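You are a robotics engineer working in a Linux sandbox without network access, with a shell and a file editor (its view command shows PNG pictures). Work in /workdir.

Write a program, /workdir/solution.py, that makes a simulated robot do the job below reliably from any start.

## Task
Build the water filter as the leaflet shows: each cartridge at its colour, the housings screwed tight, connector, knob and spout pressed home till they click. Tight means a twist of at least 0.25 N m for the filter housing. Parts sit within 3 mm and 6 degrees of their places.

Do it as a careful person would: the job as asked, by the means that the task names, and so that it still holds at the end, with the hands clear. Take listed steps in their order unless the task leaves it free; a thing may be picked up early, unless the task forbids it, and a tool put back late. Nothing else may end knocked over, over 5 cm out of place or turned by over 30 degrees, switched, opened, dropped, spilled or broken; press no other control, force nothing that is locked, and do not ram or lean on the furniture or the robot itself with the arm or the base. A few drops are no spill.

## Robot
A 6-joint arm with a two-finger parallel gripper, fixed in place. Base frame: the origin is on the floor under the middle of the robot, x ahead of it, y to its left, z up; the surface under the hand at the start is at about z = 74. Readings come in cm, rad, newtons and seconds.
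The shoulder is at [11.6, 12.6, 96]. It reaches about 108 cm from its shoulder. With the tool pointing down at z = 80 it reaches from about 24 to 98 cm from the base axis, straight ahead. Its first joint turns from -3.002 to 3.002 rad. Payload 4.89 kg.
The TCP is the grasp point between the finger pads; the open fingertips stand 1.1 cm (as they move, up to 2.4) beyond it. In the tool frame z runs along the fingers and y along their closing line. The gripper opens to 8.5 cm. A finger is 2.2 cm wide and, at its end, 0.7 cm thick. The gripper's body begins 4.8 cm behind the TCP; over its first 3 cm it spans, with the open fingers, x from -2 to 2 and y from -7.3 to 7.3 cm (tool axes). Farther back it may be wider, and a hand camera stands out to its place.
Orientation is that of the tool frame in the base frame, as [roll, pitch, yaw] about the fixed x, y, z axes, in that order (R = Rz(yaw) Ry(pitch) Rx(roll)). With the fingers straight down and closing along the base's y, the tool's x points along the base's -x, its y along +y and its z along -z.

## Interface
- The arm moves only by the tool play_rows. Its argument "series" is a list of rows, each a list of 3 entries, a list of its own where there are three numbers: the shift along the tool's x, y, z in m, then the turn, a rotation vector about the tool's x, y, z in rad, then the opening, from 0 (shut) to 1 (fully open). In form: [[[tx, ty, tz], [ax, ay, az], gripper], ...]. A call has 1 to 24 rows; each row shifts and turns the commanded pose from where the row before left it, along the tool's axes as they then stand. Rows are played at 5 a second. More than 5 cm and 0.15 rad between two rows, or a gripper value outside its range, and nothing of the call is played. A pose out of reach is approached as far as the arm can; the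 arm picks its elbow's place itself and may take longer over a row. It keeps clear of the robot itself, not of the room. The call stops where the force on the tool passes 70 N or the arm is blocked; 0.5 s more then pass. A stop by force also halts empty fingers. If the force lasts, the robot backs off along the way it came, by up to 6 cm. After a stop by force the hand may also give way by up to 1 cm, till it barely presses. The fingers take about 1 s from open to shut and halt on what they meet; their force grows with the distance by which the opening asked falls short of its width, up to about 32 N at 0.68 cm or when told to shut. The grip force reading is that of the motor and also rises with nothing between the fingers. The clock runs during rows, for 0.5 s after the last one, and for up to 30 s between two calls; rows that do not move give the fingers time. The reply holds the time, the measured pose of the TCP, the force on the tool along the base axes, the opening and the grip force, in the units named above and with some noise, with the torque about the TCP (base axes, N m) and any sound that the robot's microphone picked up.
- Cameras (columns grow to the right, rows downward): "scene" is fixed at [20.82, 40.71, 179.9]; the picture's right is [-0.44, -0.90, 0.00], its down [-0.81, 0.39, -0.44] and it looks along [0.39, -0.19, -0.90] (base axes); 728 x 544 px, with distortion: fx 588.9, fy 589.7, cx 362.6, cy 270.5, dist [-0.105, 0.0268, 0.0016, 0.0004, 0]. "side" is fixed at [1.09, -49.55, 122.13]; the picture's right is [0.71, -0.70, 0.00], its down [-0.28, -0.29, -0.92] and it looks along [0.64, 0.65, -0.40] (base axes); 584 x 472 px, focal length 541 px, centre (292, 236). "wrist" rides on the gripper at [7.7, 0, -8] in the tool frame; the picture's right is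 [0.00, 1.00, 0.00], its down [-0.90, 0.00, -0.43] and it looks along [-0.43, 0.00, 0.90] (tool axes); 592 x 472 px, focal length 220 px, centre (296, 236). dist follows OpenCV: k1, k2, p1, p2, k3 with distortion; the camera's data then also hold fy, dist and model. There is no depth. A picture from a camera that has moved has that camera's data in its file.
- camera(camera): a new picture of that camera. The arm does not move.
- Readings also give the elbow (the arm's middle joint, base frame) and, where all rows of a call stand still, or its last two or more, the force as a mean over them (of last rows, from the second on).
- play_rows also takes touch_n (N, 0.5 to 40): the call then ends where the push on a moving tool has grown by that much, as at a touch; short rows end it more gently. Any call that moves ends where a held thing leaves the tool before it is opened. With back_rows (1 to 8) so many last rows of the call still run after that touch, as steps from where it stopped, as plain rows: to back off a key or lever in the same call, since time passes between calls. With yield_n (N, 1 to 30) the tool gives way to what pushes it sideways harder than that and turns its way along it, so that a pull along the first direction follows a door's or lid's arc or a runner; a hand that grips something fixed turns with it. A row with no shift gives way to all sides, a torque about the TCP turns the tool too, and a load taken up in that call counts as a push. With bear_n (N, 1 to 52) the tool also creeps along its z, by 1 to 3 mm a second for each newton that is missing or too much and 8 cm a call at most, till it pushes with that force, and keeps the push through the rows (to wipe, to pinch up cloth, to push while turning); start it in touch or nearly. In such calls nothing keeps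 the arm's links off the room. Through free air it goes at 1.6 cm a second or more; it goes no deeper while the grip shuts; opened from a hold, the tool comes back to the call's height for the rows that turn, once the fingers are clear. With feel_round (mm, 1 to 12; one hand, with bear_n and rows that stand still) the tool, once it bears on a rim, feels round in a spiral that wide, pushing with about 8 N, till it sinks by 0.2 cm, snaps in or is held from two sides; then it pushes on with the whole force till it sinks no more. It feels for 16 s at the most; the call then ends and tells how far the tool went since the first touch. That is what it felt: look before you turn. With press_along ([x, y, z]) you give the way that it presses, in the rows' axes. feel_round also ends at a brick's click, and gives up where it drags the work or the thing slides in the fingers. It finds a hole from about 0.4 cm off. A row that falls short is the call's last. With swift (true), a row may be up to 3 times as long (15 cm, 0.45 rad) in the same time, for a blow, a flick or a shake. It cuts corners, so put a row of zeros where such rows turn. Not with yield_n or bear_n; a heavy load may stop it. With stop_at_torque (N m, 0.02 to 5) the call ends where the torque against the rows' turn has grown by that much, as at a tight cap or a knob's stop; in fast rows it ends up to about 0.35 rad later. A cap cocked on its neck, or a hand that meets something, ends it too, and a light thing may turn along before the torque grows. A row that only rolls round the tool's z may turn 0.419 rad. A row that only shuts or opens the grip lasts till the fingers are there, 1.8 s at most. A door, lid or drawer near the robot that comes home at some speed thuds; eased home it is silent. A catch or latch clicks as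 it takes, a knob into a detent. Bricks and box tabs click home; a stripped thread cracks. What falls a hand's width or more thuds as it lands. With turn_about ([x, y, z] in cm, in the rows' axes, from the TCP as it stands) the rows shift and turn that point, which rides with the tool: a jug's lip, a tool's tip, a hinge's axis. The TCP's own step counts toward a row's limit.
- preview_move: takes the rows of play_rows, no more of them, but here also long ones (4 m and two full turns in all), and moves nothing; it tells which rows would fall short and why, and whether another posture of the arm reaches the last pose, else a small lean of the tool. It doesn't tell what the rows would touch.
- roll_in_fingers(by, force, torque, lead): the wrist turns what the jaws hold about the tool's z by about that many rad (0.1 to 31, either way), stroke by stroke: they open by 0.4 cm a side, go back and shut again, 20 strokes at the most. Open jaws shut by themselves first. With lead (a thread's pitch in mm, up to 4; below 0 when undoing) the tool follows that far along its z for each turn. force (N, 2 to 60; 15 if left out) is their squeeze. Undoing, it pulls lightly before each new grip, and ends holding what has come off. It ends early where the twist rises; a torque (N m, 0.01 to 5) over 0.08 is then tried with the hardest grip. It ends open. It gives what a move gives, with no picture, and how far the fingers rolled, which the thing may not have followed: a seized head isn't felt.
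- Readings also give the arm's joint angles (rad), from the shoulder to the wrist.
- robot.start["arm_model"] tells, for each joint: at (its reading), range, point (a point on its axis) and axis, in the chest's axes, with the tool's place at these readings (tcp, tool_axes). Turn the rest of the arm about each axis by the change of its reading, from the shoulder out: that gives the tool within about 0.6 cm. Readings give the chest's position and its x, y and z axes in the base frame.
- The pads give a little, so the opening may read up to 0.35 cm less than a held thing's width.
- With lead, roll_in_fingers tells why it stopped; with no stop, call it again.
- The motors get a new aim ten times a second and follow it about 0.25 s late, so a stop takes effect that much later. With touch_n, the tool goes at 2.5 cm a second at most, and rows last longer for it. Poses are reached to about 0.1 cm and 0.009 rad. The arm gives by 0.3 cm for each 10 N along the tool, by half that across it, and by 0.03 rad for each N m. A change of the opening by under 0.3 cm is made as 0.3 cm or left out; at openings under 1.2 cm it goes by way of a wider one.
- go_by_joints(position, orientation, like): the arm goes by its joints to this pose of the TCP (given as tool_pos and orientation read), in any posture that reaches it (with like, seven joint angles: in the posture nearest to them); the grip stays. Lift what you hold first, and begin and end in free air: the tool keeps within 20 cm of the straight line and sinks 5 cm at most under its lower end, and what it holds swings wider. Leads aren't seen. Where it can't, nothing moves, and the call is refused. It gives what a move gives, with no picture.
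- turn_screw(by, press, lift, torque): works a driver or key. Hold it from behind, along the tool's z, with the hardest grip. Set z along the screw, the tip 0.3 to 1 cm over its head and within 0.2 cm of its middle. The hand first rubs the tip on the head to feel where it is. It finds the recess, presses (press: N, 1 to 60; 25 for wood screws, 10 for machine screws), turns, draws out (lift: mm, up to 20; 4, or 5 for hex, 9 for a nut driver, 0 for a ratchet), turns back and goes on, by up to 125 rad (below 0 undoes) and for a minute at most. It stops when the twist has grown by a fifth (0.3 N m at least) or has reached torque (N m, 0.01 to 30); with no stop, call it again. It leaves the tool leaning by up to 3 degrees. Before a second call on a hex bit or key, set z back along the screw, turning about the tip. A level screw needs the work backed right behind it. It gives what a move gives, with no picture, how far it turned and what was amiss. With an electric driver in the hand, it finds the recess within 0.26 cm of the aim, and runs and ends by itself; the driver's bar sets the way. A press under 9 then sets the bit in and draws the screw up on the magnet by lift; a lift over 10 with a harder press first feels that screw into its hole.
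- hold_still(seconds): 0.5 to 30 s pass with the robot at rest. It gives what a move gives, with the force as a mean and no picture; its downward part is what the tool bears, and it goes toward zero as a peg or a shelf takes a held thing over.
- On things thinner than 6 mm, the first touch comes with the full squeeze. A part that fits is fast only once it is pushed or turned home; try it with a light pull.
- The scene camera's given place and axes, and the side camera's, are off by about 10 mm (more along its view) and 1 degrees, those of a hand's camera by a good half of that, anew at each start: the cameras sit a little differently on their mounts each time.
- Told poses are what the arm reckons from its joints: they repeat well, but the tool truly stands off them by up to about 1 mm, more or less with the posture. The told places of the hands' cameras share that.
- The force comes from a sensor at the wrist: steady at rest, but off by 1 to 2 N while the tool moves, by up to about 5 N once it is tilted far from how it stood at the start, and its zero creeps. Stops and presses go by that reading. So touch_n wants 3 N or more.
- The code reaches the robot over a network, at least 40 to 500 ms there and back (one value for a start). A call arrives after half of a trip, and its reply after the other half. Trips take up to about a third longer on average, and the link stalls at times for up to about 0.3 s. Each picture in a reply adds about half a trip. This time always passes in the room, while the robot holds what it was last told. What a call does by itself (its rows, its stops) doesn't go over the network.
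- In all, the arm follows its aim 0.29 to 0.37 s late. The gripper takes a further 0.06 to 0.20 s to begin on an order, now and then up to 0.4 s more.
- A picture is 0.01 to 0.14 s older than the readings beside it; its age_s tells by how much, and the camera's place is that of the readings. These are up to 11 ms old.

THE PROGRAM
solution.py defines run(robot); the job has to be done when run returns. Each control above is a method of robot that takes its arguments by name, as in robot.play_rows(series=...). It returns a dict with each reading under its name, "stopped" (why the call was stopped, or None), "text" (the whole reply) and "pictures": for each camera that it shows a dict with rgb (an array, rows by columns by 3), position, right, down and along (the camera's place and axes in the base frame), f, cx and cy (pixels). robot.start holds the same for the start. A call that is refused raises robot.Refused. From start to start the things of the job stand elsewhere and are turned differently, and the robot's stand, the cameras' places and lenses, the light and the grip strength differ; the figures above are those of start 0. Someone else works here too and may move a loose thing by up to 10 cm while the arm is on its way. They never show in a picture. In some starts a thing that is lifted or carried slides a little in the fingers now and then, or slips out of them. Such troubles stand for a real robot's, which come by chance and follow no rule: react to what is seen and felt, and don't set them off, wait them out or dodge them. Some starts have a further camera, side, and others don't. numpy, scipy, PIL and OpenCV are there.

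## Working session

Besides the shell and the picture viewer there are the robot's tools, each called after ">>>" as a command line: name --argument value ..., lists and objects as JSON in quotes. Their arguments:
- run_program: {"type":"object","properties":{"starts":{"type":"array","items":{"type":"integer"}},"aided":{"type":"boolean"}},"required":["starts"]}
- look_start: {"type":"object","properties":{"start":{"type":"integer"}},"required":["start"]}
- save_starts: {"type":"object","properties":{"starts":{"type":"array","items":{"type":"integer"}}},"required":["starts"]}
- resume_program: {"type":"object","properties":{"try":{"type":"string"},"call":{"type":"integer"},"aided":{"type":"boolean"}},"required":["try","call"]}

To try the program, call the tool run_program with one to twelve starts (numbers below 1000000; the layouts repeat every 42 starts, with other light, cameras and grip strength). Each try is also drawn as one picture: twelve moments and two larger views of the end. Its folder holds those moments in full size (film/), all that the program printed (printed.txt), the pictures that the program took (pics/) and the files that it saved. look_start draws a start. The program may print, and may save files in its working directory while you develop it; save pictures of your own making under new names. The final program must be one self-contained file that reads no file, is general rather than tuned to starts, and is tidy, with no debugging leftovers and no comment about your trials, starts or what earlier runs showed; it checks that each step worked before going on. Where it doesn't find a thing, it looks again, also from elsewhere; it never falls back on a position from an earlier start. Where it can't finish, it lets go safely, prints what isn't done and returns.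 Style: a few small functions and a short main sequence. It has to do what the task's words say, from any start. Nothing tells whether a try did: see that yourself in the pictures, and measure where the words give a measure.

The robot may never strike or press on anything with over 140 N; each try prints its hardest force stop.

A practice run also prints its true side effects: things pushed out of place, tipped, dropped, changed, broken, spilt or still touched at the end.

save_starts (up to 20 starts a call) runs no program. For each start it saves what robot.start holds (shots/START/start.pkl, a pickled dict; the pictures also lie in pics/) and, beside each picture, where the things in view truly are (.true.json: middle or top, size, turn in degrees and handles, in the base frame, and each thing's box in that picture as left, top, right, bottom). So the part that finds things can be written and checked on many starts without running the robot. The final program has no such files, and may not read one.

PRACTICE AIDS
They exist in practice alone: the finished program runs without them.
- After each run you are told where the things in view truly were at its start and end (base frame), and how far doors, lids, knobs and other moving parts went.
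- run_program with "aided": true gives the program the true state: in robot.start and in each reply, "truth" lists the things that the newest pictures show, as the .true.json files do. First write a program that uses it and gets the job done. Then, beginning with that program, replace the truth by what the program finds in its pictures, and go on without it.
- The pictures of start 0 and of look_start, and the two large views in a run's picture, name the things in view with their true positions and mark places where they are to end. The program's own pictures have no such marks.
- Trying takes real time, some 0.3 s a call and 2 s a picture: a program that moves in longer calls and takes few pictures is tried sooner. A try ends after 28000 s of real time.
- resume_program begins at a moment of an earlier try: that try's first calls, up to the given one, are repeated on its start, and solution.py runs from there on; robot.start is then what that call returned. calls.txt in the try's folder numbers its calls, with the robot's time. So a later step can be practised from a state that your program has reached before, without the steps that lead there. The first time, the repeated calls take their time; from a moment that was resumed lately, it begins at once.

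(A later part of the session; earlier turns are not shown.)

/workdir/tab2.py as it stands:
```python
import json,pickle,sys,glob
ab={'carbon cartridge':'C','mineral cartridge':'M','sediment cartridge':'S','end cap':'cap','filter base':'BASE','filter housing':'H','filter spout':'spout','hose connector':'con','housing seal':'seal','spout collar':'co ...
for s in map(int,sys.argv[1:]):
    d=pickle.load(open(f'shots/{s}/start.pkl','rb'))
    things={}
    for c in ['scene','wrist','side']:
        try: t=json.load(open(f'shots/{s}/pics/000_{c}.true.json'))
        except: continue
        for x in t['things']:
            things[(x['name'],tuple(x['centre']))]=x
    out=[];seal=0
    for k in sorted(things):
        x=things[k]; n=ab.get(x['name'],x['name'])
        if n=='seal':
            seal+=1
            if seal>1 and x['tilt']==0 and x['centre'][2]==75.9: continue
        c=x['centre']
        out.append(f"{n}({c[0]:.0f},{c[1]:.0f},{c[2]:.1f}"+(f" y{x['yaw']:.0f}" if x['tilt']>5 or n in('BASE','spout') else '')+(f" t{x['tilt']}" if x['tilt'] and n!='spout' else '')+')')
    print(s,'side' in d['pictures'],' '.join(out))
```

```bash
cd /workdir; cat dev/src/50_plan.py dev/src/60_look.py
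```

```text
# ---------------------------------------------------------------- planning grips and ways

HOVER = 6.0
TURNS = np.arange(24) * np.pi / 12
Grasp = namedtuple("Grasp", "cost part tool grip gap goal seats")


@lru_cache
def finger_points(opening):
    """Points on the fingers and the palm, in the tool frame."""
    points = [[x, y, -4.8] for x in (-2, 0, 2) for y in (0, 1, 2)] + [3.9 * heading(a) - 8.3 * Z for a in np.linspace(0, np.pi, 7)]
    for y0, z0, y1, z1, radius, width in gripper_links(opening):
        way = unit(np.array([0, y1 - y0, z1 - z0])) * radius
        middles = np.linspace([0, y0, z0] - way, [0, y1, z1], 6 if width < 1.2 else 4)
        points += [middle + side * np.cross(X, way) + x * X for middle in middles for side in (1, -1)
                   for x in np.linspace(-width, width, 5 if width < 1.2 else 3)]
    return np.vstack([points, np.array(points) * [1, -1, 1]])


def share_on_pads(name, grip, stretch):
    """How much of a stretch of a part's axis lies between the pads."""
    points = apply(grip, np.outer(np.linspace(*stretch, 40), Z))
    return np.mean((np.abs(points[:, 0]) < 1.05) & (points[:, 2] < tip_depth(KINDS[name].width)))


def grips(name, slant):
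    """Poses of a part in the tool frame, with its axis slanted against the fingers, and how insecure each is."""
    kind, rotation, found = KINDS[name], hand_down(0, slant).T, []
    if name == "seal":
        found = [(pose((tip_depth(kind.width) - 0.03) * Z, turn(tip * X) @ rotation) @ pose(side * Y), 6 * abs(tip))
                 for tip, side in product((0.3, 0, -0.3), (-2.49, 2.49))]
    depths = (0.05, 0.15, 0.3, 0.45, 0.65, 0.9, 1.25, 1.65)
    for (rank, stretch), across, depth in product(enumerate(kind.stretches), (0, -0.4, 0.4, -0.75, 0.75), depths):
        grip = pose([across, 0, tip_depth(kind.width) - depth] - np.mean(stretch) * rotation[:, 2], rotation)
        share = share_on_pads(name, grip, stretch)
        if share > 0.5:
            found.append((grip, 5 * (1 - share) + 1.5 * across ** 2 + 0.2 * depth + 4 * rank))
    return np.array([grip for grip, _ in found]), np.array([cost for _, cost in found])


def body_clearance(world, tool, but=None):
    balls = arm_balls(tool)
    return (world.clearance(balls[:, :3], but, 10) - balls[:, 3]).min()


def stance_costs(world, part, frame, holds, gap):
    """For each turn about the part's axis and each grip: how awkward the hand stands when the part is at the frame."""
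    width, backs = KINDS[part.name].width, np.linalg.inv(holds)
    fingers = np.vstack([finger_points(width), finger_points(width + gap)])
    fingers = np.einsum("kij,nj->kni", backs[:, :3, :3], fingers) + backs[:, None, :3, 3]
    costs = np.full((len(TURNS), len(holds)), np.inf)
    for row, angle in list(zip(costs, TURNS))[::6 if part.shape is SPOUT else 1]:
        turned = frame @ pose(rotation=turn(angle * Z))
        tool = turned @ backs[len(backs) // 2]
        lean, above = angle_between(tool[:3, 2], -Z), shifted(tool, HOVER * Z)
        if lean > 1.0 or not reachable(tool, 2) or not reachable(shifted(above, 0.8 * heading(bearing(tool[:3, 3]))), 2):
            continue
        body = min(body_clearance(world, tool, part), body_clearance(world, above, part))
        if body > 0.8:
            points = apply(turned, fingers)
            shut, opened = (half.min(1) for half in np.split(part.shape.distance(fingers @ turn(angle * Z).T), 2, axis=1))
            usable = (opened > 0.1) & ((shut > -0.12) | (part.shape is not SPOUT)) & (world.clearance(points, part).min(1) > 0.11)
            if usable.any():
                spare = np.min([world.room(points[usable] + rise * Z, part).min(1) for rise in (0.8, 3.5)], axis=0)
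                row[usable] = (np.where(spare > 0.11, 8 * np.maximum(0.9 - spare, 0) ** 2, np.inf) + 0.5 * max(3 - body, 0)
                               + 3 * lean ** 2 + 0.12 * roll_of(tool) ** 2)
    return costs


def bench(world, but):
    """Places on the table in front of the base, the roomiest first."""
    spots = apply(world.frames["base"], [[x, y, 0] for x in range(-20, 25, 4) for y in (-13, -17, -21)])
    spots[:, 2] = world.frames["base"][2, 3]
    room = world.room(spots + 2 * Z, but, 14)
    return spots[np.argsort(0.25 * np.maximum(46 - np.hypot(*spots[:, :2].T), 0) + 0.02 * np.linalg.norm(spots - but.place, axis=1) - room)]


def lying_poses(world, part, spot):
    """The ways of laying a part on its side at a spot, with the same side up as now."""
    side = pose(part.shape.radius * Z, turn(np.copysign(np.pi / 2, -part.pose[2, 0]) * Y)) @ pose(-part.shape.skin.mean(0))
    frames = [pose(spot, turn(angle * Z)) @ side for angle in TURNS[::3]]
    return [frame for frame in frames if world.room(apply(frame, part.shape.skin), part).min() > 0.5]


def ways_on(world, part, step):
    """Yields (cost, slant, goal): the ways of taking a part to its seat, then of standing it on the bench, then of
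    laying it there so that it can be stood up, then of taking it there upside down. The spout is best held aslant, so
    that its arc does not hide its foot. It can stand only in its socket, where it may first face any way."""
    slants = np.radians([sign * degrees for degrees in (0, 10, 20, 28, 35, 42, 50, 57, 70, 90, 110, 125) for sign in (1, -1)][1:])
    widest = {"housing": 0, "seal": 0, "connector": 0.9, "spout": 1.0}.get(part.name, 0.2 if part.shape is CARTRIDGE else 0.65)
    costs = 6 * np.abs(slants - 0.6) if part.shape is SPOUT else 2 * np.abs(slants)
    yield from ((costs[k], slants[k], seat_of(world, step)) for k in np.argsort(costs) if abs(slants[k]) <= widest)
    for spin in TURNS[6::6] if part.shape is SPOUT else ():
        yield from ((9.9, slant, seat_of(world, step) @ pose(rotation=turn(spin * Z))) for slant in slants if 0.8 < abs(slant) <= widest)
    spots = bench(world, part)
    if part.shape not in (CONNECTOR, SPOUT):
        yield from ((10 + 10 * (part.axis[2] > 0.95), slant, pose(spots[0] - part.shape.bottom * Z)) for slant in slants if abs(slant) < 1)
    for least, spot in zip((25, 40, 55, 70), () if part.shape is SEAL else spots[::3]):
        lying = lying_poses(world, part, spot)
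        costs = [stance_costs(world, part, frame, grips(part.name, 0.99 if part.shape is SPOUT else 0.75)[0], 1.5).min() for frame in lying]
        yield from ((least + costs[k], slant, lying[k]) for k in np.argsort(costs) for slant in slants if abs(slant) > 0.7 and costs[k] < 15)
    if part.shape not in (SEAL, SPOUT):
        yield from ((90, np.pi + slant, pose(spots[0] + part.shape.top * Z) @ FLIP) for slant in slants if abs(slant) < 0.7)


def plan_grasp(world, part, step):
    """The best way to take hold of a part, with the pose that it is to be brought to. Only the spout's turn matters there.

    Where a part has given trouble, the choice is varied by chance.
    """
    whim = min(part.snags, 3) * np.random.default_rng(part.snags).random((len(TURNS), 1))
    frames = [part.pose, part.pose @ FLIP] if part.shape in (CARTRIDGE, SEAL) else [part.pose]
    best, picks = Grasp(np.inf, part, None, None, None, None, False), {}
    for cost, slant, goal in ways_on(world, part, step):
        if cost >= best.cost:
            break
        holds, insecurity = grips(part.name, slant)
        for (gap, narrowness), (index, frame) in product(((1.5, 0), (0.8, 2)), enumerate(frames)):
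            if len(holds) and cost + narrowness + insecurity.min() < best.cost:
                if (slant, gap, index) not in picks:
                    picks[slant, gap, index] = stance_costs(world, part, frame, holds, gap) + whim
                pick = picks[slant, gap, index] + cost + narrowness + insecurity
                if pick.min() < best.cost:
                    put = stance_costs(world, part, goal, holds, 0.8)
                    total = pick + (put if part.shape is SPOUT else put.min(0))
                    row, column = np.unravel_index(total.argmin(), total.shape)
                    if total.min() < best.cost:
                        tool = frame @ pose(rotation=turn(TURNS[row] * Z)) @ inverse(holds[column])
                        spin = 0 if part.shape is SPOUT else TURNS[put[:, column].argmin()] - TURNS[row]
                        best = Grasp(total.min(), part, tool, inverse(tool) @ frame, gap, goal @ pose(rotation=turn(spin * Z)), cost < 10)
    return best


def poking(world, tip, way):
    """Yields tool poses that put the shut fingers' tip at a point and their back toward a direction, upright ones first."""
    for lean in [0 * Z] + [size * heading(angle) for size in (0.3, 0.6) for angle in TURNS[::3]]:
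        tools = [pose(tip, turn(lean) @ hand_down(bearing(way) + side)) @ pose(-tip_depth(0) * Z) for side in (np.pi / 2, -np.pi / 2)]
        yield from (tool for tool in sorted(tools, key=lambda tool: abs(roll_of(tool)))
                    if reachable(tool, 2) and reachable(shifted(tool, 3 * Z)) and body_clearance(world, tool) > 1)


def nudges(world, part):
    """Yields (merit, fingertip, direction, whether it is on top) for pushing or dragging a part to where the hand has room."""
    skin, dice = apply(part.pose, part.shape.skin), np.random.default_rng(part.snags)
    low, high = skin[:, 2].min(), skin[:, 2].max()
    middle = np.array([*skin.mean(0)[:2], high])
    front = heading(bearing(bench(world, part)[0] - middle))
    for way in map(heading, TURNS):
        rooms = [world.room(skin + run * way + 0.2 * Z, part).min() for run in (0, 1, 2, 3)]
        if min(rooms) > min(rooms[0], 0) - 0.1:
            merit = 0.5 * world.room(middle + 3 * way + [Z, 8 * Z], part, 7).mean() + way @ front + dice.normal(0, 0.08 * part.snags)
            yield merit - 1.6, skin[skin[:, 2] > high - 0.15].mean(0) - 0.2 * Z, way, True
            for share in (0.3, 0.5, 0.7, 0.85):
                depth = (1 - share) * (high - low)
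                behind = ((skin[skin[:, 2] > high - depth - 0.3] - middle) @ way).min() - 1.1
                yield merit - share, middle + behind * way - depth * Z, way, False


def plan_nudge(world, part):
    """The start and the stroke of the best nudge that the hand has room for, or None."""
    for _, tip, way, on_top in sorted(nudges(world, part), key=lambda option: -option[0]):
        move = 3.5 * way - 0.15 * Z
        for start in poking(world, tip, way):
            fingers = apply(start, finger_points(0)) + np.array([0 * Z, 2 * Z, 4 * Z, move / 3, move / 1.5, move])[:, None]
            if (world.clearance(fingers, part).min() > 0.1 and (on_top or part.shape.distance(apply(inverse(part.pose), fingers[:3])).min() > 0.1)
                    and reachable(shifted(start, move), 2) and body_clearance(world, shifted(start, move)) > 1):
                return start, move
    return None


def way_is_clear(world, corners, points, but, margin=2.0):
    poses = corners[:1] + [step for a, b in zip(corners, corners[1:]) for step in line(a, b, 3.0, 0.25)]
    return (world.clearance(np.array([apply(tool, points) for tool in poses]), but, margin + 1).min() > margin
            and all(reachable(tool) and body_clearance(world, tool, but) > margin for tool in poses[1:]))


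def plan_way(world, start, goal, points, but):
    """The corners of a way that lifts some points of the tool frame over everything, and keeps the arm clear."""
    front = apply(world.frames["base"], [0, -8, 0])
    for height in (12.5, 15, 18, 21, 25, 30, 36):
        ends = [drawn_in(shifted(tool, max(TABLE + height - apply(tool, points)[:, 2].min(), 0) * Z), 0.3) for tool in (start, goal)]
        middle = rolled([*front[:2], max(end[2, 3] for end in ends)], -Z, (roll_of(start) + roll_of(goal)) / 2)
        for corners in (ends, [ends[0], middle, ends[1]]):
            if way_is_clear(world, corners, points, but):
                return corners + [goal]
    raise Setback("there is no clear way")


def rest_pose(world):
    return pose(apply(world.frames["base"], [0, -12, 30]), hand_down(bearing(world.frames["base"][:3, 1])))


def plan_look(world, mount, place, eye, points, but=None):
    """A tool pose that puts the camera near the eye, if possible with the place in the upper part of its picture."""
    outward = bearing(place - SHOULDER)
    options = product((0, 0.6, -0.6, 1.2, -1.2), (0, -0.25, 0.25, 0.5, 0.75), (0, 3, 7, 12), (0, 4, 8, 13, 19))
    for swerve, lean, rise, pull in sorted(options, key=lambda o: 6 * abs(o[0]) + 4 * abs(o[1]) + o[2] + 0.8 * o[3]):
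        rotation = hand_down(outward + swerve, lean)
        tool = pose(eye + rise * Z - pull * heading(outward) - rotation @ mount[:3, 3], rotation)
        right, down, depth = apply(inverse(tool @ mount), place)
        if abs(right) < 0.75 * depth and -0.7 * depth < down < 0 and reachable(tool) and way_is_clear(world, [tool, tool], points, but, 3):
            return tool
    return rest_pose(world)


# ---------------------------------------------------------------- looking

class Job:
    """The arm, its camera's mount, the world as last seen, what is held (how, and for which pose on the base), and where
    lost parts have been looked for."""

    def __init__(self, robot):
        self.robot, self.arm, self.world = robot, Arm(robot), World()
        self.mount = inverse(self.arm.pose) @ camera_pose(robot.start["pictures"]["wrist"])
        self.held, self.grip, self.seat = None, None, None
        self.surveys, self.searched = 0, []

    def snap(self):
        view = View(self.robot.camera(camera="wrist")["pictures"]["wrist"], self.arm.pose, self.mount, self.arm.opening)
        if self.held:
            self.held.pose = self.arm.pose @ self.grip
        if self.surveys:
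            view.table = table_tint(self.world, view)
        return view

    def hand_points(self):
        points = finger_points(max(self.arm.opening, self.arm.asked))[::2]
        return np.vstack([points, apply(self.grip, self.held.shape.outline(100 * X)[0][::4])]) if self.held else points

    def travel(self, goal):
        self.arm.move(*plan_way(self.world, self.arm.aim, goal, self.hand_points(), self.held))

    def look(self, place, eye):
        self.travel(plan_look(self.world, self.mount, place, eye, self.hand_points(), self.held))
        return self.snap()

    def look_round(self, place, height, offsets):
        """Pictures of a place from above it, offset by (away from the robot, to its left)."""
        axes = turn(bearing(place - SHOULDER) * Z)
        return [self.look(place, [*place[:2], TABLE + height] + axes @ [*offset, 0]) for offset in offsets]

    def peer(self, place, rotation, distance):
        """A picture with a place in its middle, from a height at which nothing can be in the way."""
        self.arm.move(drawn_in(pose(place - rotation @ apply(self.mount, distance * Z), rotation)))
        return self.snap()


BASE_SLACK = (1, 1, 0.15, 0.003, 0.003, 0.05)


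def base_guesses(job):
    """Places where the base may be: first from the start's pictures, then all along the table."""
    pictures, table = job.robot.start["pictures"], Plan(pose(TABLE * Z), (25, -60), (95, 70), 0.6)
    views = [View(pictures["wrist"], job.arm.pose, job.mount, job.arm.opening), View(pictures["scene"])]
    found = [find_wire(FURNISHINGS["base"][0], [view], table, np.arange(-2.9, 0, 0.05), 1.5) for view in views]
    return [frame[:3, 3] for frame, match in sorted(found, key=lambda f: -f[1]) if match] + [[60, y, TABLE] for y in (0, 30, -30)]


def calibrate(job, base, first):
    """Looks at the base from several sides, and so learns both its pose and how the camera sits on the hand."""
    wire, middle, yaw = FURNISHINGS["base"][0], apply(base, [-2, 0, 4]), bearing(base[:3, 1])
    views = [first] + [job.peer(middle, hand_down(yaw + swerve, lean), 26) for swerve, lean in ((-1.57, -0.3), (0, 0.25), (1.57, -0.3))]
    near = Plan(pose([*base[:2, 3], TABLE], base[:3, :3]), (-4.4, -4.4), (4.5, 4.5), 0.4)
    seen = [find_wire(wire, [view], near, np.arange(-0.1, 0.11, 0.025), 1.5) for view in views]
    if min(match for _, match in seen) < 0.3:
        return views, 0.0
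    rows = np.vstack([np.c_[np.eye(3), -view.pose[:3, :3]] for view in views] + [10 * np.eye(6)[2]])
    found = np.linalg.lstsq(rows, np.r_[np.concatenate([frame[:3, 3] for frame, _ in seen]), 10 * TABLE], rcond=None)[0]
    mount = job.mount @ pose(found[3:])
    for view in views:
        view.place(view.tool @ mount)
    base, match, mount = fit(BASE, pose(found[:3], base[:3, :3]), views, BASE_SLACK, (8, 6, 5, 4, 3, 2, 1.5), mount)
    if match > 0.5:
        job.world.frames["base"], job.mount = base, mount
    return views, match


def find_base(job):
    job.arm.move(drawn_in(shifted(job.arm.aim, max(TABLE + 32 - job.arm.aim[2, 3], 0) * Z)))
    for place in base_guesses(job):
        view = job.peer(np.array([*place[:2], TABLE + 4]), hand_down(bearing(place) / 2, -0.3), 38)
        around = Plan(pose([*place[:2], TABLE]), (-25, -30), (25, 30), 0.5)
        base, match = find_wire(FURNISHINGS["base"][0], [view], around, np.arange(-2.9, 0, 0.04), 1.5)
        if match > 0.45:
            views, match = calibrate(job, pose([*base[:2, 3], TABLE], turn(bearing(base[:3, 0]) * Z)), view)
            if match > 0.5:
                return views
    raise Setback("the filter's base was not found")


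def survey(job):
    """Pictures of the whole work place from a safe height, each time from other places."""
    base, views = job.world.frames["base"] @ pose(min(job.surveys, 1) * 8 * heading(-1.9 * job.surveys)), []
    places = [(-21, -6, -0.3), (-42, -6, -0.3)] + [(x, 12, 0) for x in (-42, -21, 0, 20, 38)] + [(x, -6, -0.3) for x in (38, 20, 0)]
    for x, y, lean in places:
        goal = drawn_in(pose(apply(base, [x, y, 24]), hand_down(bearing(base[:3, 1]), lean)))
        if not job.surveys:
            job.arm.move(goal)
        elif way_is_clear(job.world, [goal, goal], job.hand_points(), None, 3):
            job.travel(goal)
        views.append(job.snap())
    job.surveys += 1
    return views


def find_furnishings(world, views):
    """Finds the boards, and the things beside them that the arm has to keep clear of."""
    regions = {"seal board": ((-50, -22), (-20, 28)), "spout board": ((20, -22), (50, 28)), "leaflet": ((-25, 5), (25, 32)),
               "basket": ((45, -22), (75, 28)), "wall": ((-85, 0), (-46, 1))}
    for name, (low, high) in regions.items():
        frame, match = find_wire(FURNISHINGS[name][0], views, Plan(world.frames["base"], low, high, 0.4), np.arange(-0.4, 0.41, 0.025))
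        if match > 0.25:
            world.frames[name] = frame
    for view in views:
        view.table = table_tint(world, view)


def whole_table(world):
    return Plan(world.frames["base"], (-66, -38), (56, 42), 0.4)


def take_stock(job):
    views = find_base(job) + survey(job)
    world = job.world
    world.frames["base"], _, job.mount = fit(BASE, world.frames["base"], views, BASE_SLACK, (5, 4, 4, 3, 3, 2, 1.5, 1.5), job.mount)
    find_furnishings(world, views)
    find_parts(world, views, whole_table(world), 0.35)


def search_near(job, place):
    """Looks for the missing parts around a place."""
    views = job.look_round(place, 30, [(-8, 9), (2, 9), (2, -9), (-8, -9)])
    job.searched.append(place)
    forget_the_gone(job.world, views, [part for part in job.world.parts if level_distance(part.place, place) < 14])
    find_parts(job.world, views, Plan(pose([*place[:2], job.world.frames["base"][2, 3]]), (-20, -20), (20, 20), 0.4), 0.45, place)


def search_everywhere(job, name):
    """Takes stock of the loose parts anew. Then combs some of the table closely, outward from where a part was lost."""
    world, views = job.world, survey(job)
    find_furnishings(world, views)
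    world.parts = [part for part in world.parts if part.fitted]
    find_parts(world, views, whole_table(world), 0.35)
    spots = apply(world.frames["base"], [[x, y, 0] for x in range(-52, 45, 16) for y in (-22, 0, 22)])
    for _ in range(3):
        if not any(part.name == name and not part.fitted for part in world.parts):
            distances = [level_distance(spots, place) for place in job.searched or [world.frames["base"][:3, 3]]]
            search_near(job, spots[np.argmin(distances[0] + 20 * np.maximum(17 - np.array(distances), 0).sum(0))])


def forget_the_gone(world, views, parts):
    """Drops those of some loose parts that should be plain in the pictures but are not there. Returns them."""
    gone = []
    for part in [part for part in parts if not part.fitted and part.shape is not SPOUT]:
        middle = part.place[None]
        plain = [view for view in views if view.shows(apply(part.pose, part.shape.core)).all() and np.linalg.norm(view.eye - middle) < 38
                 and world.room(np.linspace(view.eye, part.place, 40)[:-2], part).min() > 0.3]
        if len(plain) > 1 and examine(part.name, part.pose, plain, world.covers(part.place, part)).score < 0.25:
            world.parts.remove(part)
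            gone.append(part)
    return gone


def inspect(job, part, offsets):
    """Looks closely at a part and its neighbours. Returns the pictures, or None where something had been moved."""
    world = job.world
    views = job.look_round(part.place, 21 + 0.6 * (part.place[2] - TABLE) + 8 * (part.shape is SPOUT), offsets)
    gone = forget_the_gone(world, views, [other for other in world.parts if other is not part])
    world.parts.remove(part)
    seen = polish(world, part, views)
    if seen.score < 0.55 and part.shape is not SPOUT:
        guesses = edge_guesses(world, part.shape, views, part.place, 2.5) + seat_guesses(world, part.name, part.place, 4)
        seen = best_of([seen] + best_fits(world, part.name, guesses, views))
    if part.name in HOLLOWS and abs(seen.axis[2]) > 0.7 and (hollowness(seen, views) > 0.25) != (seen.axis[2] < 0):
        seen.pose = seen.pose @ pose((part.shape.top + part.shape.bottom) * Z) @ FLIP
    if seen.score > (0.3 if part.name in SHINY else 0.45):
        part.pose, part.score = seen.pose, seen.score
        world.parts.append(part)
    else:
        gone.append(part)
    for lost in gone:
        if world.missing(lost.name):
            search_near(job, lost.place)
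    return None if gone else views


def follow_base(job, views, slack=(0.1, 0.1, 0.05, 0.001, 0.001, 0.005), reaches=(4, 3, 2, 1.5), start=None):
    """Brings the base's pose and that of the parts on it up to date. Returns whether the pictures show it there."""
    world, before = job.world, job.world.frames["base"]
    covers = [(part.shape, part.pose) for part in world.parts if np.linalg.norm(part.place - before[:3, 3]) < 25]
    base, match, _ = fit(BASE, before if start is None else start, views, slack, reaches, covers=covers)
    found = match > (0.6 if start is None else 0.5)
    if found:
        world.frames["base"] = base
        for part in world.parts:
            part.pose = base @ inverse(before) @ part.pose if part.fitted else part.pose
    return found


def refind_base(job):
    """Looks for the base around where it was. Returns the pictures."""
    before = job.world.frames["base"]
    views = job.look_round(before[:3, 3], 36, [(-6, 10), (-6, -10)])
    base, _ = find_wire(FURNISHINGS["base"][0], views, Plan(before, (-15, -15), (15, 15), 0.4), np.arange(-0.8, 0.81, 0.025))
    if base is None or not follow_base(job, views, BASE_SLACK, start=base):
        raise Setback("the filter's base was not seen")
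    return views


def pad_axes(tool):
    """Three directions as columns: level along the pads, across them, and down along them."""
    level = unit(np.cross(tool[:3, 1], Z))
    return np.c_[level, tool[:3, 1], np.cross(tool[:3, 1], level)]


def grip_slack(job, scale=1.0):
    """How far the held part may have moved in the fingers, as a covariance. The pads leave it mainly their own plane."""
    ways, free = pad_axes(job.arm.pose), 1.0 if job.held.shape is SEAL else 0.15
    pinch = apply(job.arm.pose, (tip_depth(job.arm.opening) - 1) * Z)
    axes = np.kron(np.eye(2), ways)
    axes[:3, 3:] = np.cross(ways.T, job.held.place - pinch).T
    return axes @ np.diag(np.square([0.05 * scale, 0.12 * free, 0.15 * scale, 0.04 * free, 0.04, 0.04 * free])) @ axes.T


def follow_grip(job, view):
    """Sees how the part sits in the fingers. That it has slid far is believed only where the picture is clearly for it."""
    part, (level, _, down) = job.held, pad_axes(view.tool).T
    best = kept = examine(part.name, part.pose, [view], slack=grip_slack(job), reaches=(7, 5, 4, 3, 2, 1.5))
    for aside, sag in product((0, -0.5, 0.5), np.arange(-0.7, 2.5, 0.35)):
        guess = shifted(part.pose, aside * level + sag * down)
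        option = examine(part.name, guess, [view], slack=grip_slack(job, 1.5), reaches=(5, 4, 3, 2, 1.5))
        option.score -= 0.5 * angle_between(option.axis, part.axis) + 0.2 * abs((option.place - part.place) @ level)
        shares = [share_on_pads(part.name, inverse(view.tool) @ option.pose, stretch) for stretch in KINDS[part.name].stretches]
        if option.score > max(best.score, 1.15 * kept.score + 0.05) and max(shares, default=0) > 0.15:
            best = option
    if best.score > 0.25:
        part.pose, job.grip = best.pose, inverse(view.tool) @ best.pose


def sits_right(job, step, part, views):
    """Whether the pictures show a part at the place where a step leaves it."""
    upright = swing(part.axis * np.sign(part.axis[2]), Z) @ part.pose[:3, :3]
    home = pose(apply(job.world.frames["base"], step.home), upright)
    seen = examine(part.name, home, views, job.world.covers(home[:3, 3], part), (0.15, 0.15, 0.3, 0.06, 0.06, 0.06))
    right = seen.score > 0.3 and np.linalg.norm(seen.place - home[:3, 3]) < 0.3 and abs(seen.axis[2]) > np.cos(0.09)
    part.pose = home if right or seen.score < 0.3 else seen.pose
    return right


def confirm(job, step, part, views):
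    """Checks that a part sits right, with a closer look in doubt."""
    if sits_right(job, step, part, views):
        return True
    return sits_right(job, step, part, job.look_round(part.place, 20 + step.home[2], [(-7, 8), (-7, -8)]))


def audit(job):
    """Checks that the topmost part on each neck still sits right, unless it is a housing. If not, its step is open again."""
    views = refind_base(job)
    for neck in NECKS:
        stack = [part for part in job.world.parts if part.fitted and part.fitted.home[0] == neck[0]]
        for part in sorted(stack, key=lambda part: -part.place[2] - part.shape.top):
            if part.name == "housing" or confirm(job, part.fitted, part, views):
                break
            part.fitted = None
```

```bash
cd /workdir; python3 tab2.py 0 7 2>/dev/null | head -60; cat dev/hooks.py dev/x4.py dev/mk.sh
```

```text
0 True C(68,34,75.8 y93 t90) cap(61,44,75.6) cap(61,52,75.6) cap(70,55,75.6) BASE(57,20,76.6 y-83) H(69,-22,79.9) H(69,-14,79.9) H(69,-7,79.9) spout(56,-22,82.9 y-90) con(45,-4,74.9 y-83 t90) seal(53,44,75.9) M(62,67,75.9 y-176 t90) S(76,48,78.2) col(47,-13,74.6)
7 True C(72,45,79.2) cap(47,30,74.6) cap(61,52,75.6) cap(62,63,75.4 y-134 t22) BASE(59,20,76.6 y-95) H(69,-14,79.9) H(69,-7,79.9) H(77,-17,76.7 y81 t91) spout(56,-22,82.9 y-90) con(51,-4,75.9 y-179 t90) seal(53,44,75.9) M(76,65,78.2) S(72,52,79.2) col(49,-18,75.6)


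import pickle, time, traceback, functools
np.set_printoptions(suppress=True, linewidth=200)
LOG=open('log.txt','w'); JOB=[None]; SHOT=[0]; TAG=['']; CAM=[{}]
def fmt(x):
    if isinstance(x,np.ndarray): return '['+' '.join(f'{v:.2f}' for v in x.ravel())+']'
    return f'{x:.2f}' if isinstance(x,(float,np.floating)) else str(x)
def log(*a): print(*map(fmt,a),file=LOG,flush=True)
def now(): return JOB[0].arm.reply['t']
def loc(p): return apply(inverse(JOB[0].world.frames['base']),p)
def deg(a,b): return float(np.degrees(angle_between(a,b)))
TRUE={'housing':'filter housing','seal':'housing seal','spout':'filter spout'}
def true_of(part):
    L=[t for t in CAM[0].get('truth') or [] if TRUE.get(part.name,part.name) in t['name']]
    if not L: return ''
    c=apply(part.pose,[0,-2.8,8]) if part.name=='spout' else part.place
    t=min(L,key=lambda t:np.linalg.norm(np.array(t['centre'])-c))
    return 'err'+fmt((c-t['centre'])@JOB[0].world.frames['base'][:3,:3])+f" t{deg(part.axis,Z):.0f}/{t['tilt']}"
def wrap(name,after=None,before=None,cls=None):
    f=getattr(cls,name) if cls else globals()[name]
    @functools.wraps(f)
    def g(*a,**k):
        old=TAG[0]
        if not cls: TAG[0]=name
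        pre=before(*a,**k) if before else None
        try: r=f(*a,**k)
        except Exception as e:
            if not getattr(e,'told',0): e.told=1; log(now(),'SETBACK',name,e if isinstance(e,Setback) else traceback.format_exc()); print(int(now()),'' if isinstance(e,Setback) else 'BUG',str(e)[:70])
            raise
        finally: TAG[0]=old
        if after: after(r,pre,*a,**k)
        return r
    setattr(cls,name,g) if cls else globals().__setitem__(name,g)
def saved(v,pre,job):
    SHOT[0]+=1; p=dict(CAM[0]['pictures']['wrist']); p['rgb']=cv2.imencode('.png',p['rgb'])[1]
    w=job.world
    pickle.dump(dict(pic=p,mount=job.mount,tool=job.arm.pose,opening=job.arm.opening,truth=CAM[0].get('truth'),new=1,t=now(),frames=w.frames,
        parts=[(q.name,q.pose,bool(q.fitted)) for q in w.parts],held=job.held and (w.parts.index(job.held),job.grip)),open(f'v{SHOT[0]:03d}_{TAG[0]}.pkl','wb'))
HELD=[None,0]
ERR=open('err.txt','w')
def played(r,pre,arm,poses,**k):
    print(arm.reply['t'],TAG[0],len(poses),*k,bool(r),fmt(poses[-1][:3,3]-pre[:3,3]),fmt(arm.pose[:3,3]-poses[-1][:3,3]),(turn_vector(arm.pose[:3,:3]@poses[-1][:3,:3].T)*1000).round(0),file=ERR,flush=True)
    job=JOB[0]; CAM[0]=dict(CAM[0],truth=arm.reply.get('truth'))
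    if job and job.held and arm.reply.get('truth'):
        part=job.held; c=apply(arm.pose@job.grip,[0,-2.8,8] if part.name=='spout' else [0,0,0]); L=[t for t in arm.reply['truth'] if TRUE.get(part.name,part.name) in t['name']]
        if L:
            t=min(L,key=lambda t:np.linalg.norm(np.array(t['centre'])-c)); q=apply(inverse(arm.pose),np.array(t['centre']))
            if HELD[0] is part and np.linalg.norm(q-HELD[1])>0.3: log(arm.reply['t'],'SLID',TAG[0],part.name,q-HELD[1],'tilt',t['tilt'],'/',deg((arm.pose@job.grip)[:3,2],Z),'w',arm.opening,'down',-arm.pose[2,:3])
            HELD[:]=part,q
    elif job and not job.held: HELD[0]=None
    if k and (r or 'touch_n' not in k or TAG[0] in('insert',)) or r:
        p=arm.reply; extra=[l[:(28 if "changed by as much" in l else 150)] for l in p['text'].split('\n') if l and not l.startswith(('t:','tool_pos','orient','contact','wrist_t','opening','gripper_f','joint','elbow','chest','mean f'))]
        log('   ',p['t'],TAG[0],*[f'{a[:5]}={b}' for a,b in k.items() if a!='press_along'],'at',loc(arm.pose[:3,3]),'F',np.array(p['contact_force']),'Tz',p['wrist_torque'][2],'w',p['opening'],*extra)
wrap('__init__',lambda r,p,job,robot:JOB.__setitem__(0,job),cls=Job); wrap('snap',saved,cls=Job); wrap('play',played,lambda arm,*a,**k:arm.aim,cls=Arm)
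wrap('calibrate',lambda r,p,job,*a:log(now(),'cal',r[1],job.mount[:3,3]))
wrap('take_stock',lambda r,p,job:log(now(),'stock',job.mount[:3,3],list(job.world.frames),*[f'{q.name[:4]}{q.score:.2f}' for q in job.world.parts]))
wrap('inspect',lambda r,p,job,part,*a:log(now(),f'#{SHOT[0]} inspect',part.name,bool(r),part.score,loc(part.place),'moved',part.place-p,true_of(part)),lambda job,part,*a:part.place.copy())
wrap('plan_grasp',lambda g,p,w,part,st:log(now(),'grasp',round(time.process_time()-p),'s cost',g.cost,*([] if g.tool is None else ['slant',np.degrees(np.arctan2(g.grip[0,2],-g.grip[2,2])),'lean',deg(g.tool[:3,2],-Z),'gap',g.gap,'seats',g.seats,'roll',roll_of(g.tool)])),lambda *a:time.process_time())
wrap('pick',lambda r,p,job,g,v:log(now(),'picked w',job.arm.opening,'f',job.arm.reply['gripper_force'],job.grip[:3,3]-g.grip[:3,3]))
SCORE=[0]
def ex(name,guess,views,*a,_f=examine,**k):
    r=_f(name,guess,views,*a,**k); SCORE.append(r); return r
examine=ex
def fg(r,p,job,view): log(now(),f'#{SHOT[0]} inhand',SCORE[p[1]].score,max(q.score for q in SCORE[p[1]+1:]),job.grip[:3,3]-p[0][:3,3],'deg',deg(job.grip[:3,2],p[0][:3,2]),true_of(job.held))
wrap('follow_grip',fg,lambda job,view:(job.grip.copy(),len(SCORE)))
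MATCH=[0]
def ft(*a,_f=fit,**k):
    r=_f(*a,**k); MATCH[0]=r[1]; return r
fit=ft
wrap('follow_base',lambda r,p,job,*a,**k:log(now(),'base',float(MATCH[0]),(inverse(p)@job.world.frames['base'])[:3,3],np.degrees(bearing((inverse(p)@job.world.frames['base'])[:3,0]))),lambda job,*a,**k:job.world.frames['base'])
wrap('insert',lambda r,p,job,st,goal,sp:log(now(),'inserted' if r else 'NOT INSERTED','short',short_of(job,goal),((job.arm.pose@job.grip)[:3,3]-goal[:3,3])[:2]))
wrap('sits_right',lambda r,p,job,st,part,v:log(now(),f'#{SHOT[0]}','SITS' if r else 'SITS NOT',st.name,SCORE[-1].score,loc(SCORE[-1].place)-st.home,'deg',deg(SCORE[-1].axis,Z),true_of(part)))
wrap('fit_part',lambda r,p,job,st:log(now(),'DONE',st.name,true_of([q for q in job.world.parts if q.fitted is st][0]),'\n'))
wrap('tap_in',lambda r,p,job,st,goal:log(now(),'tapped in' if r else 'NOT TAPPED IN','short',short_of(job,goal),((job.arm.pose@job.grip)[:3,3]-goal[:3,3])@pad_axes(job.arm.pose)))
wrap('insert_spout',lambda r,p,job,st,goal:log(now(),'inserted' if r else 'NOT INSERTED','short',short_of(job,goal)))
def newfound(r,p,w,*a,**k):
    if JOB[0].surveys>1 or len(a)>3:
        for q in w.parts:
            if q not in p: log(now(),f'#{SHOT[0]} found',q.name,q.score,loc(q.place),true_of(q))
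        log(now(),'missing',[n for n in KINDS if w.missing(n)],'cpu',int(time.process_time()))
wrap('find_parts',newfound,lambda w,*a,**k:list(w.parts))
wrap('plan_nudge',lambda r,p,w,part:log(now(),'nudgeplan',*([] if r is None else [loc(apply(r[0],tip_depth(0)*Z)),r[1]@w.frames['base'][:3,:3],'lean',deg(r[0][:3,2],-Z)])))
for n in ('audit','draw_out','put_aside','find_base','survey','search_near','search_everywhere','refind_base','recover','set_down','screw','drop_seal','line_up','let_go','find_loose','fetch','press_seal','nudge','poke','take','withdraw'):
    wrap(n,None,(lambda n:lambda *a,**k:log(now(),n) if n not in('find_loose','take','poke','fetch','let_go','line_up','draw_out') else None)(n))
_run=run
class Spy:
    def __init__(s,r): s.r=r
    def __getattr__(s,n): return getattr(s.r,n)
    def camera(s,**k): CAM[0]=s.r.camera(**k); return CAM[0]
def run(robot):
    robot=Spy(robot)
    try: _run(robot); print('end',int(now()),'cpu',int(time.process_time()))
    except Exception: log(traceback.format_exc()); print(traceback.format_exc()[-300:])

DICE=[None]; LEFT={}; NOW=[None]
RATE={'seal':.5,'cartridge':.5,'cap':.6,'housing':.6,'knob':1.4,'connector':1.4,'collar':1.5,'spout':1.8}
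_move=Arm.move
def move(arm,*goals):
    job=JOB[0]
    if job.held and TAG[0] in ('line_up','set_down') and len(goals)>1 and LEFT.get(NOW[0],0)>0 and DICE[0].random()<(.9 if TAG[0]=='line_up' else .5):
        poses=[arm.aim]
        for goal in goals: poses+=line(poses[-1],goal)
        if len(poses)>6:
            LEFT[NOW[0]]-=1; k=DICE[0].integers(3,len(poses)-2)
            arm.play(poses[1:k]); w=arm.asked; arm.asked=min(arm.opening+2,8.5); arm.play(poses[k:k+3]); arm.asked=w
            log(now(),'TESTDROP',job.held.name,loc(poses[k][:3,3])); e=Setback('test drop'); e.told=1; raise e
    return _move(arm,*goals)
Arm.move=move
def build(job):
    DICE[0]=np.random.default_rng(int(abs(job.mount[0,3])*1e6))
    for st in STEPS:
        r=RATE[st.name.split()[-1]]; LEFT[id(st)]=int(r)+(DICE[0].random()<r%1)
    failures,checked,real=0,False,0
    while open_steps(job):
        try:
            if failures: recover(job,real+1)
            st=open_steps(job)[0]; NOW[0]=id(st)
            if st.name=='housing' and not checked: audit(job); checked=True
            fit_part(job,open_steps(job)[0])
            failures,real,job.world.misses=0,0,[]
        except Exception as e:
            failures+=1; real+=str(e)!='test drop'
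            if real>4:
                st=open_steps(job)[0]; log(now(),'GIVEUP',st.name); print('GIVEUP',st.name)
                STEPS[:]=[s for s in STEPS if s.home[0]!=st.home[0] or s is not st and st.name=='collar' or any(p.fitted is s for p in job.world.parts)]
                real=0
                if now()>2600: raise
#!/bin/bash
# mk.sh [experiment]: dev build with logging hooks
cd /workdir; cat dev/src/*.py $@ dev/hooks.py > solution.py; python3 -c "import ast;ast.parse(open('solution.py').read())"; python3 -m pyflakes solution.py 2>/dev/null | head
```

View /workdir/start0/pics/000_scene.png

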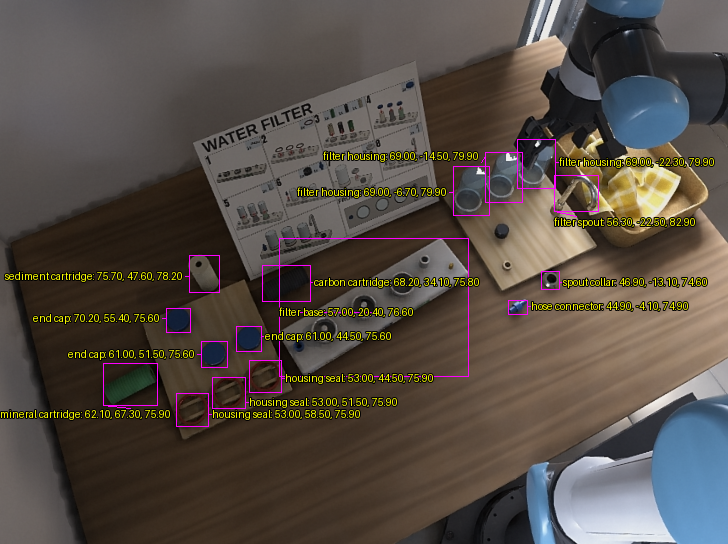

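```bash
cd /workdir; cp -r dev/src dev/old/src_ctx9a; cat lg.sh; ls runs/019 | head -20; ./lg.sh 019 74 60 520 170 | grep -v "base 0\|^ *$" | head -90
```

```text
#!/bin/bash
# lg.sh run start from to : compact log between sim times
awk -v a=$3 -v b=$4 '$1+0>=a && $1+0<=b' runs/$1_start$2/log.txt | grep -v -E "^[0-9.]+ base 0.[5-9]|^$" | sed 's/stopped in row [0-9]*: the force.*/STOP/; s/the tool went since the first touch/went/; s/stopped in row [0-9]*: it sank.*/SANK/; s/stopped in row [0-9]*: the torque.*/TORQ/' | cut -c1-${5:-150}
75.80 #16 inspect seal True 0.83 [-26.65 -5.44 1.92] moved [-0.01 -0.02 0.02] err[-0.01 -0.07 0.07] t0/0
75.80 grasp 0 s cost 0.63 slant -0.00 lean 0.00 gap 1.50 seats True roll -0.08
84.80 picked w 0.62 f 38.10 [-0.05 0.00 -0.29]
89.90 SLID line_up seal [0.10 10.55 9.97] tilt 43 / 0.13 w 2.61 down [-0.00 -0.00 1.00]
89.90 TESTDROP seal [-16.61 -1.82 14.91]
89.90 recover
93.50 search_near
100.80 #21 found seal 0.79 [-21.25 -3.06 2.74] err[0.02 -0.13 -0.02] t43/43
100.80 missing [] cpu 60
100.80 audit
100.80 refind_base
132.30 #25 inspect seal True 0.79 [-21.21 -2.93 2.70] moved [0.04 -0.03 -0.02] err[0.06 -0.09 -0.04] t43/43
132.30 grasp 0 s cost 2.47 slant -0.00 lean 42.69 gap 1.50 seats True roll 1.20
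143.50 picked w 0.66 f 38.00 [0.03 0.00 -0.15]
150.00 #27 inhand 0.74 0.74 [0.03 0.01 -0.05] deg 0.72 err[-0.06 -0.04 0.03] t1/1
152.90 #28 inhand 0.70 0.70 [-0.01 -0.00 -0.00] deg 0.49 err[-0.09 0.01 -0.03] t1/1
154.40 drop_seal
    158.70 drop_seal touch=3 at [-9.10 0.64 6.90] F [0.30 0.30 1.10] Tz -0.01 w 0.66 STOP
161.80 #29 SITS seal 0.79 [-0.03 0.06 -0.03] deg 0.12 err[-0.01 -0.10 -0.03] t0/0
161.80 DONE seal err[-0.01 -0.10 -0.03] t0/0 
168.20 #31 inspect seal True 0.83 [-33.70 -5.21 1.98] moved [0.02 0.02 -0.00] err[-0.05 -0.04 0.03] t0/0
168.20 grasp 0 s cost 0.63 slant 0.00 lean 0.00 gap 1.50 seats True roll 0.00
177.30 picked w 0.62 f 38.00 [0.04 0.00 -0.24]
183.00 #33 inhand 0.69 0.72 [0.03 0.01 -0.02] deg 0.84 err[-0.05 -0.04 0.05] t1/1
185.90 #34 inhand 0.71 0.71 [0.00 -0.00 0.01] deg 0.32 err[-0.02 -0.02 0.03] t0/0
188.60 drop_seal
    192.60 drop_seal touch=3 at [-0.56 0.05 6.94] F [0.00 -0.60 1.10] Tz 0.00 w 0.62 STOP
195.50 #35 SITS seal 0.79 [0.05 0.11 -0.06] deg 0.39 err[-0.05 -0.12 -0.04] t0/0
195.50 DONE seal err[-0.05 -0.12 -0.04] t0/0 
202.70 #37 inspect seal True 0.82 [-40.65 -5.10 2.00] moved [0.01 0.05 0.00] err[-0.05 -0.05 0.03] t0/0
202.70 grasp 0 s cost 0.63 slant 0.00 lean 0.00 gap 1.50 seats True roll 0.08
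212.00 picked w 0.62 f 38.70 [0.06 0.00 -0.11]
218.30 SLID line_up seal [1.13 -0.08 0.87] tilt 26 / 0.46 w 0.43 down [-0.00 0.01 1.00]
218.30 #39 inhand 0.05 0.24 [0.00 0.00 0.00] deg 0.00 err[-0.12 1.08 0.86] t0/26
221.20 #40 inhand 0.09 0.35 [0.00 0.00 0.00] deg 0.00 err[-0.01 1.10 0.69] t0/22
222.70 SLID line_up seal [0.45 0.28 0.68] tilt 24 / 0.15 w 0.00 down [0.00 0.01 1.00]
222.70 drop_seal
    223.20 drop_seal at [8.27 0.02 7.81] F [-0.20 0.10 0.30] Tz -0.01 w 0.00 stopped in row 1: the held thing left the tool; the commanded pose is now the measured one
223.20 SETBACK drop_seal a move was cut short (stopped in row 1: the held thing left the tool; the commanded pose is now the measured one)
223.20 recover
226.20 search_near
233.90 #44 found seal 0.89 [5.51 -1.62 4.16] err[-0.00 -0.05 0.05] t24/24
233.90 missing [] cpu 66
233.90 audit
233.90 refind_base
241.30 #46 SITS seal 0.72 [0.05 0.01 -0.01] deg 1.75 err[-0.05 -0.10 0.07] t0/0
241.30 #46 SITS seal 0.62 [0.01 0.04 -0.03] deg 1.43 err[-0.05 -0.17 0.08] t0/0
246.70 #48 inspect seal True 0.87 [5.53 -1.59 4.08] moved [0.02 -0.02 0.03] err[0.02 -0.03 0.07] t25/24
246.70 grasp 3 s cost inf
255.20 #50 inspect seal True 0.88 [5.51 -1.58 4.10] moved [0.01 0.02 0.02] err[-0.01 -0.02 0.10] t25/24
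255.20 grasp 2 s cost inf
255.20 nudge
255.20 nudgeplan
255.20 SETBACK nudge the seal lies where it can't be gripped
255.20 recover
269.80 #52 inspect seal True 0.67 [5.54 -1.60 4.07] moved [-0.02 -0.04 -0.03] err[0.03 -0.04 0.07] t25/24
269.80 grasp 2 s cost inf
269.80 nudge
269.80 nudgeplan
269.80 SETBACK nudge the seal lies where it can't be gripped
269.80 recover
284.30 #54 inspect seal True 0.51 [5.55 -1.59 4.10] moved [0.01 -0.01 0.02] err[0.04 -0.03 0.09] t25/24
284.30 grasp 2 s cost inf
284.30 nudge
284.30 nudgeplan
284.30 SETBACK nudge the seal lies where it can't be gripped
284.30 recover
301.30 search_near
312.20 missing ['seal'] cpu 119
312.20 #60 inspect seal False 0.51 [5.55 -1.59 4.10] moved [0.00 0.00 0.00] err[0.04 -0.03 0.09] t25/24
312.20 SETBACK find_loose the seal was not found
312.20 GIVEUP seal
312.20 recover
345.50 #62 inspect sediment cartridge True 0.65 [-30.48 13.16 5.33] moved [0.02 -0.03 0.03] err[0.01 -0.07 0.15] t0/0
345.50 grasp 1 s cost 0.99 slant -10.00 lean 9.99 gap 1.50 seats True roll -0.10
355.60 picked w 3.71 f 39.00 [-0.03 0.00 0.00]
361.10 #64 inhand 0.79 0.78 [0.05 -0.00 0.08] deg 0.45 err[-0.03 -0.13 0.03] t1/0
364.10 #65 inhand 0.79 0.78 [0.01 0.00 -0.01] deg 0.06 err[-0.01 -0.11 0.02] t0/1
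    368.80 insert touch=4 at [-11.11 -0.15 12.41] F [-0.80 0.50 0.00] Tz -0.04 w 3.71 STOP
    388.00 insert bear_=6 feel_=3 at [-11.02 -0.21 10.33] F [-1.00 4.50 6.80] Tz -0.01 w 3.67 went: [-0.09, -0.12, 0.0]
388.00 inserted short 0.05 [-0.03 -0.08]
391.50 #66 SITS sediment cartridge 0.76 [0.05 -0.08 0.20] deg 0.98 err[-0.04 0.02 0.04] t0/0
391.50 DONE sediment cartridge err[-0.04 0.02 0.04] t0/0 
397.70 #68 inspect carbon cartridge True 0.59 [-27.09 19.39 4.30] moved [0.05 -0.04 -0.02] err[0.03 -0.05 0.06] t0/0
397.70 grasp 2 s cost 21.17 slant -20.00 lean 20.00 gap 1.50 seats False roll 0.94
410.80 picked w 3.78 f 38.70 [-0.02 0.00 0.07]
413.00 set_down
417.40 #70 inhand 0.83 0.83 [0.01 0.00 -0.01] deg 0.05 err[-0.06 -0.06 0.01] t0/0
    420.90 set_down touch=3 at [-11.95 -21.20 7.42] F [-0.70 1.40 1.50] Tz -0.05 w 3.78 STOP
428.30 #72 inspect carbon cartridge True 0.74 [-12.02 -20.94 4.25] moved [0.01 0.00 0.01] err[-0.07 -0.04 0.06] t0/0ls: cannot access 'runs/019': No such file or directory
```

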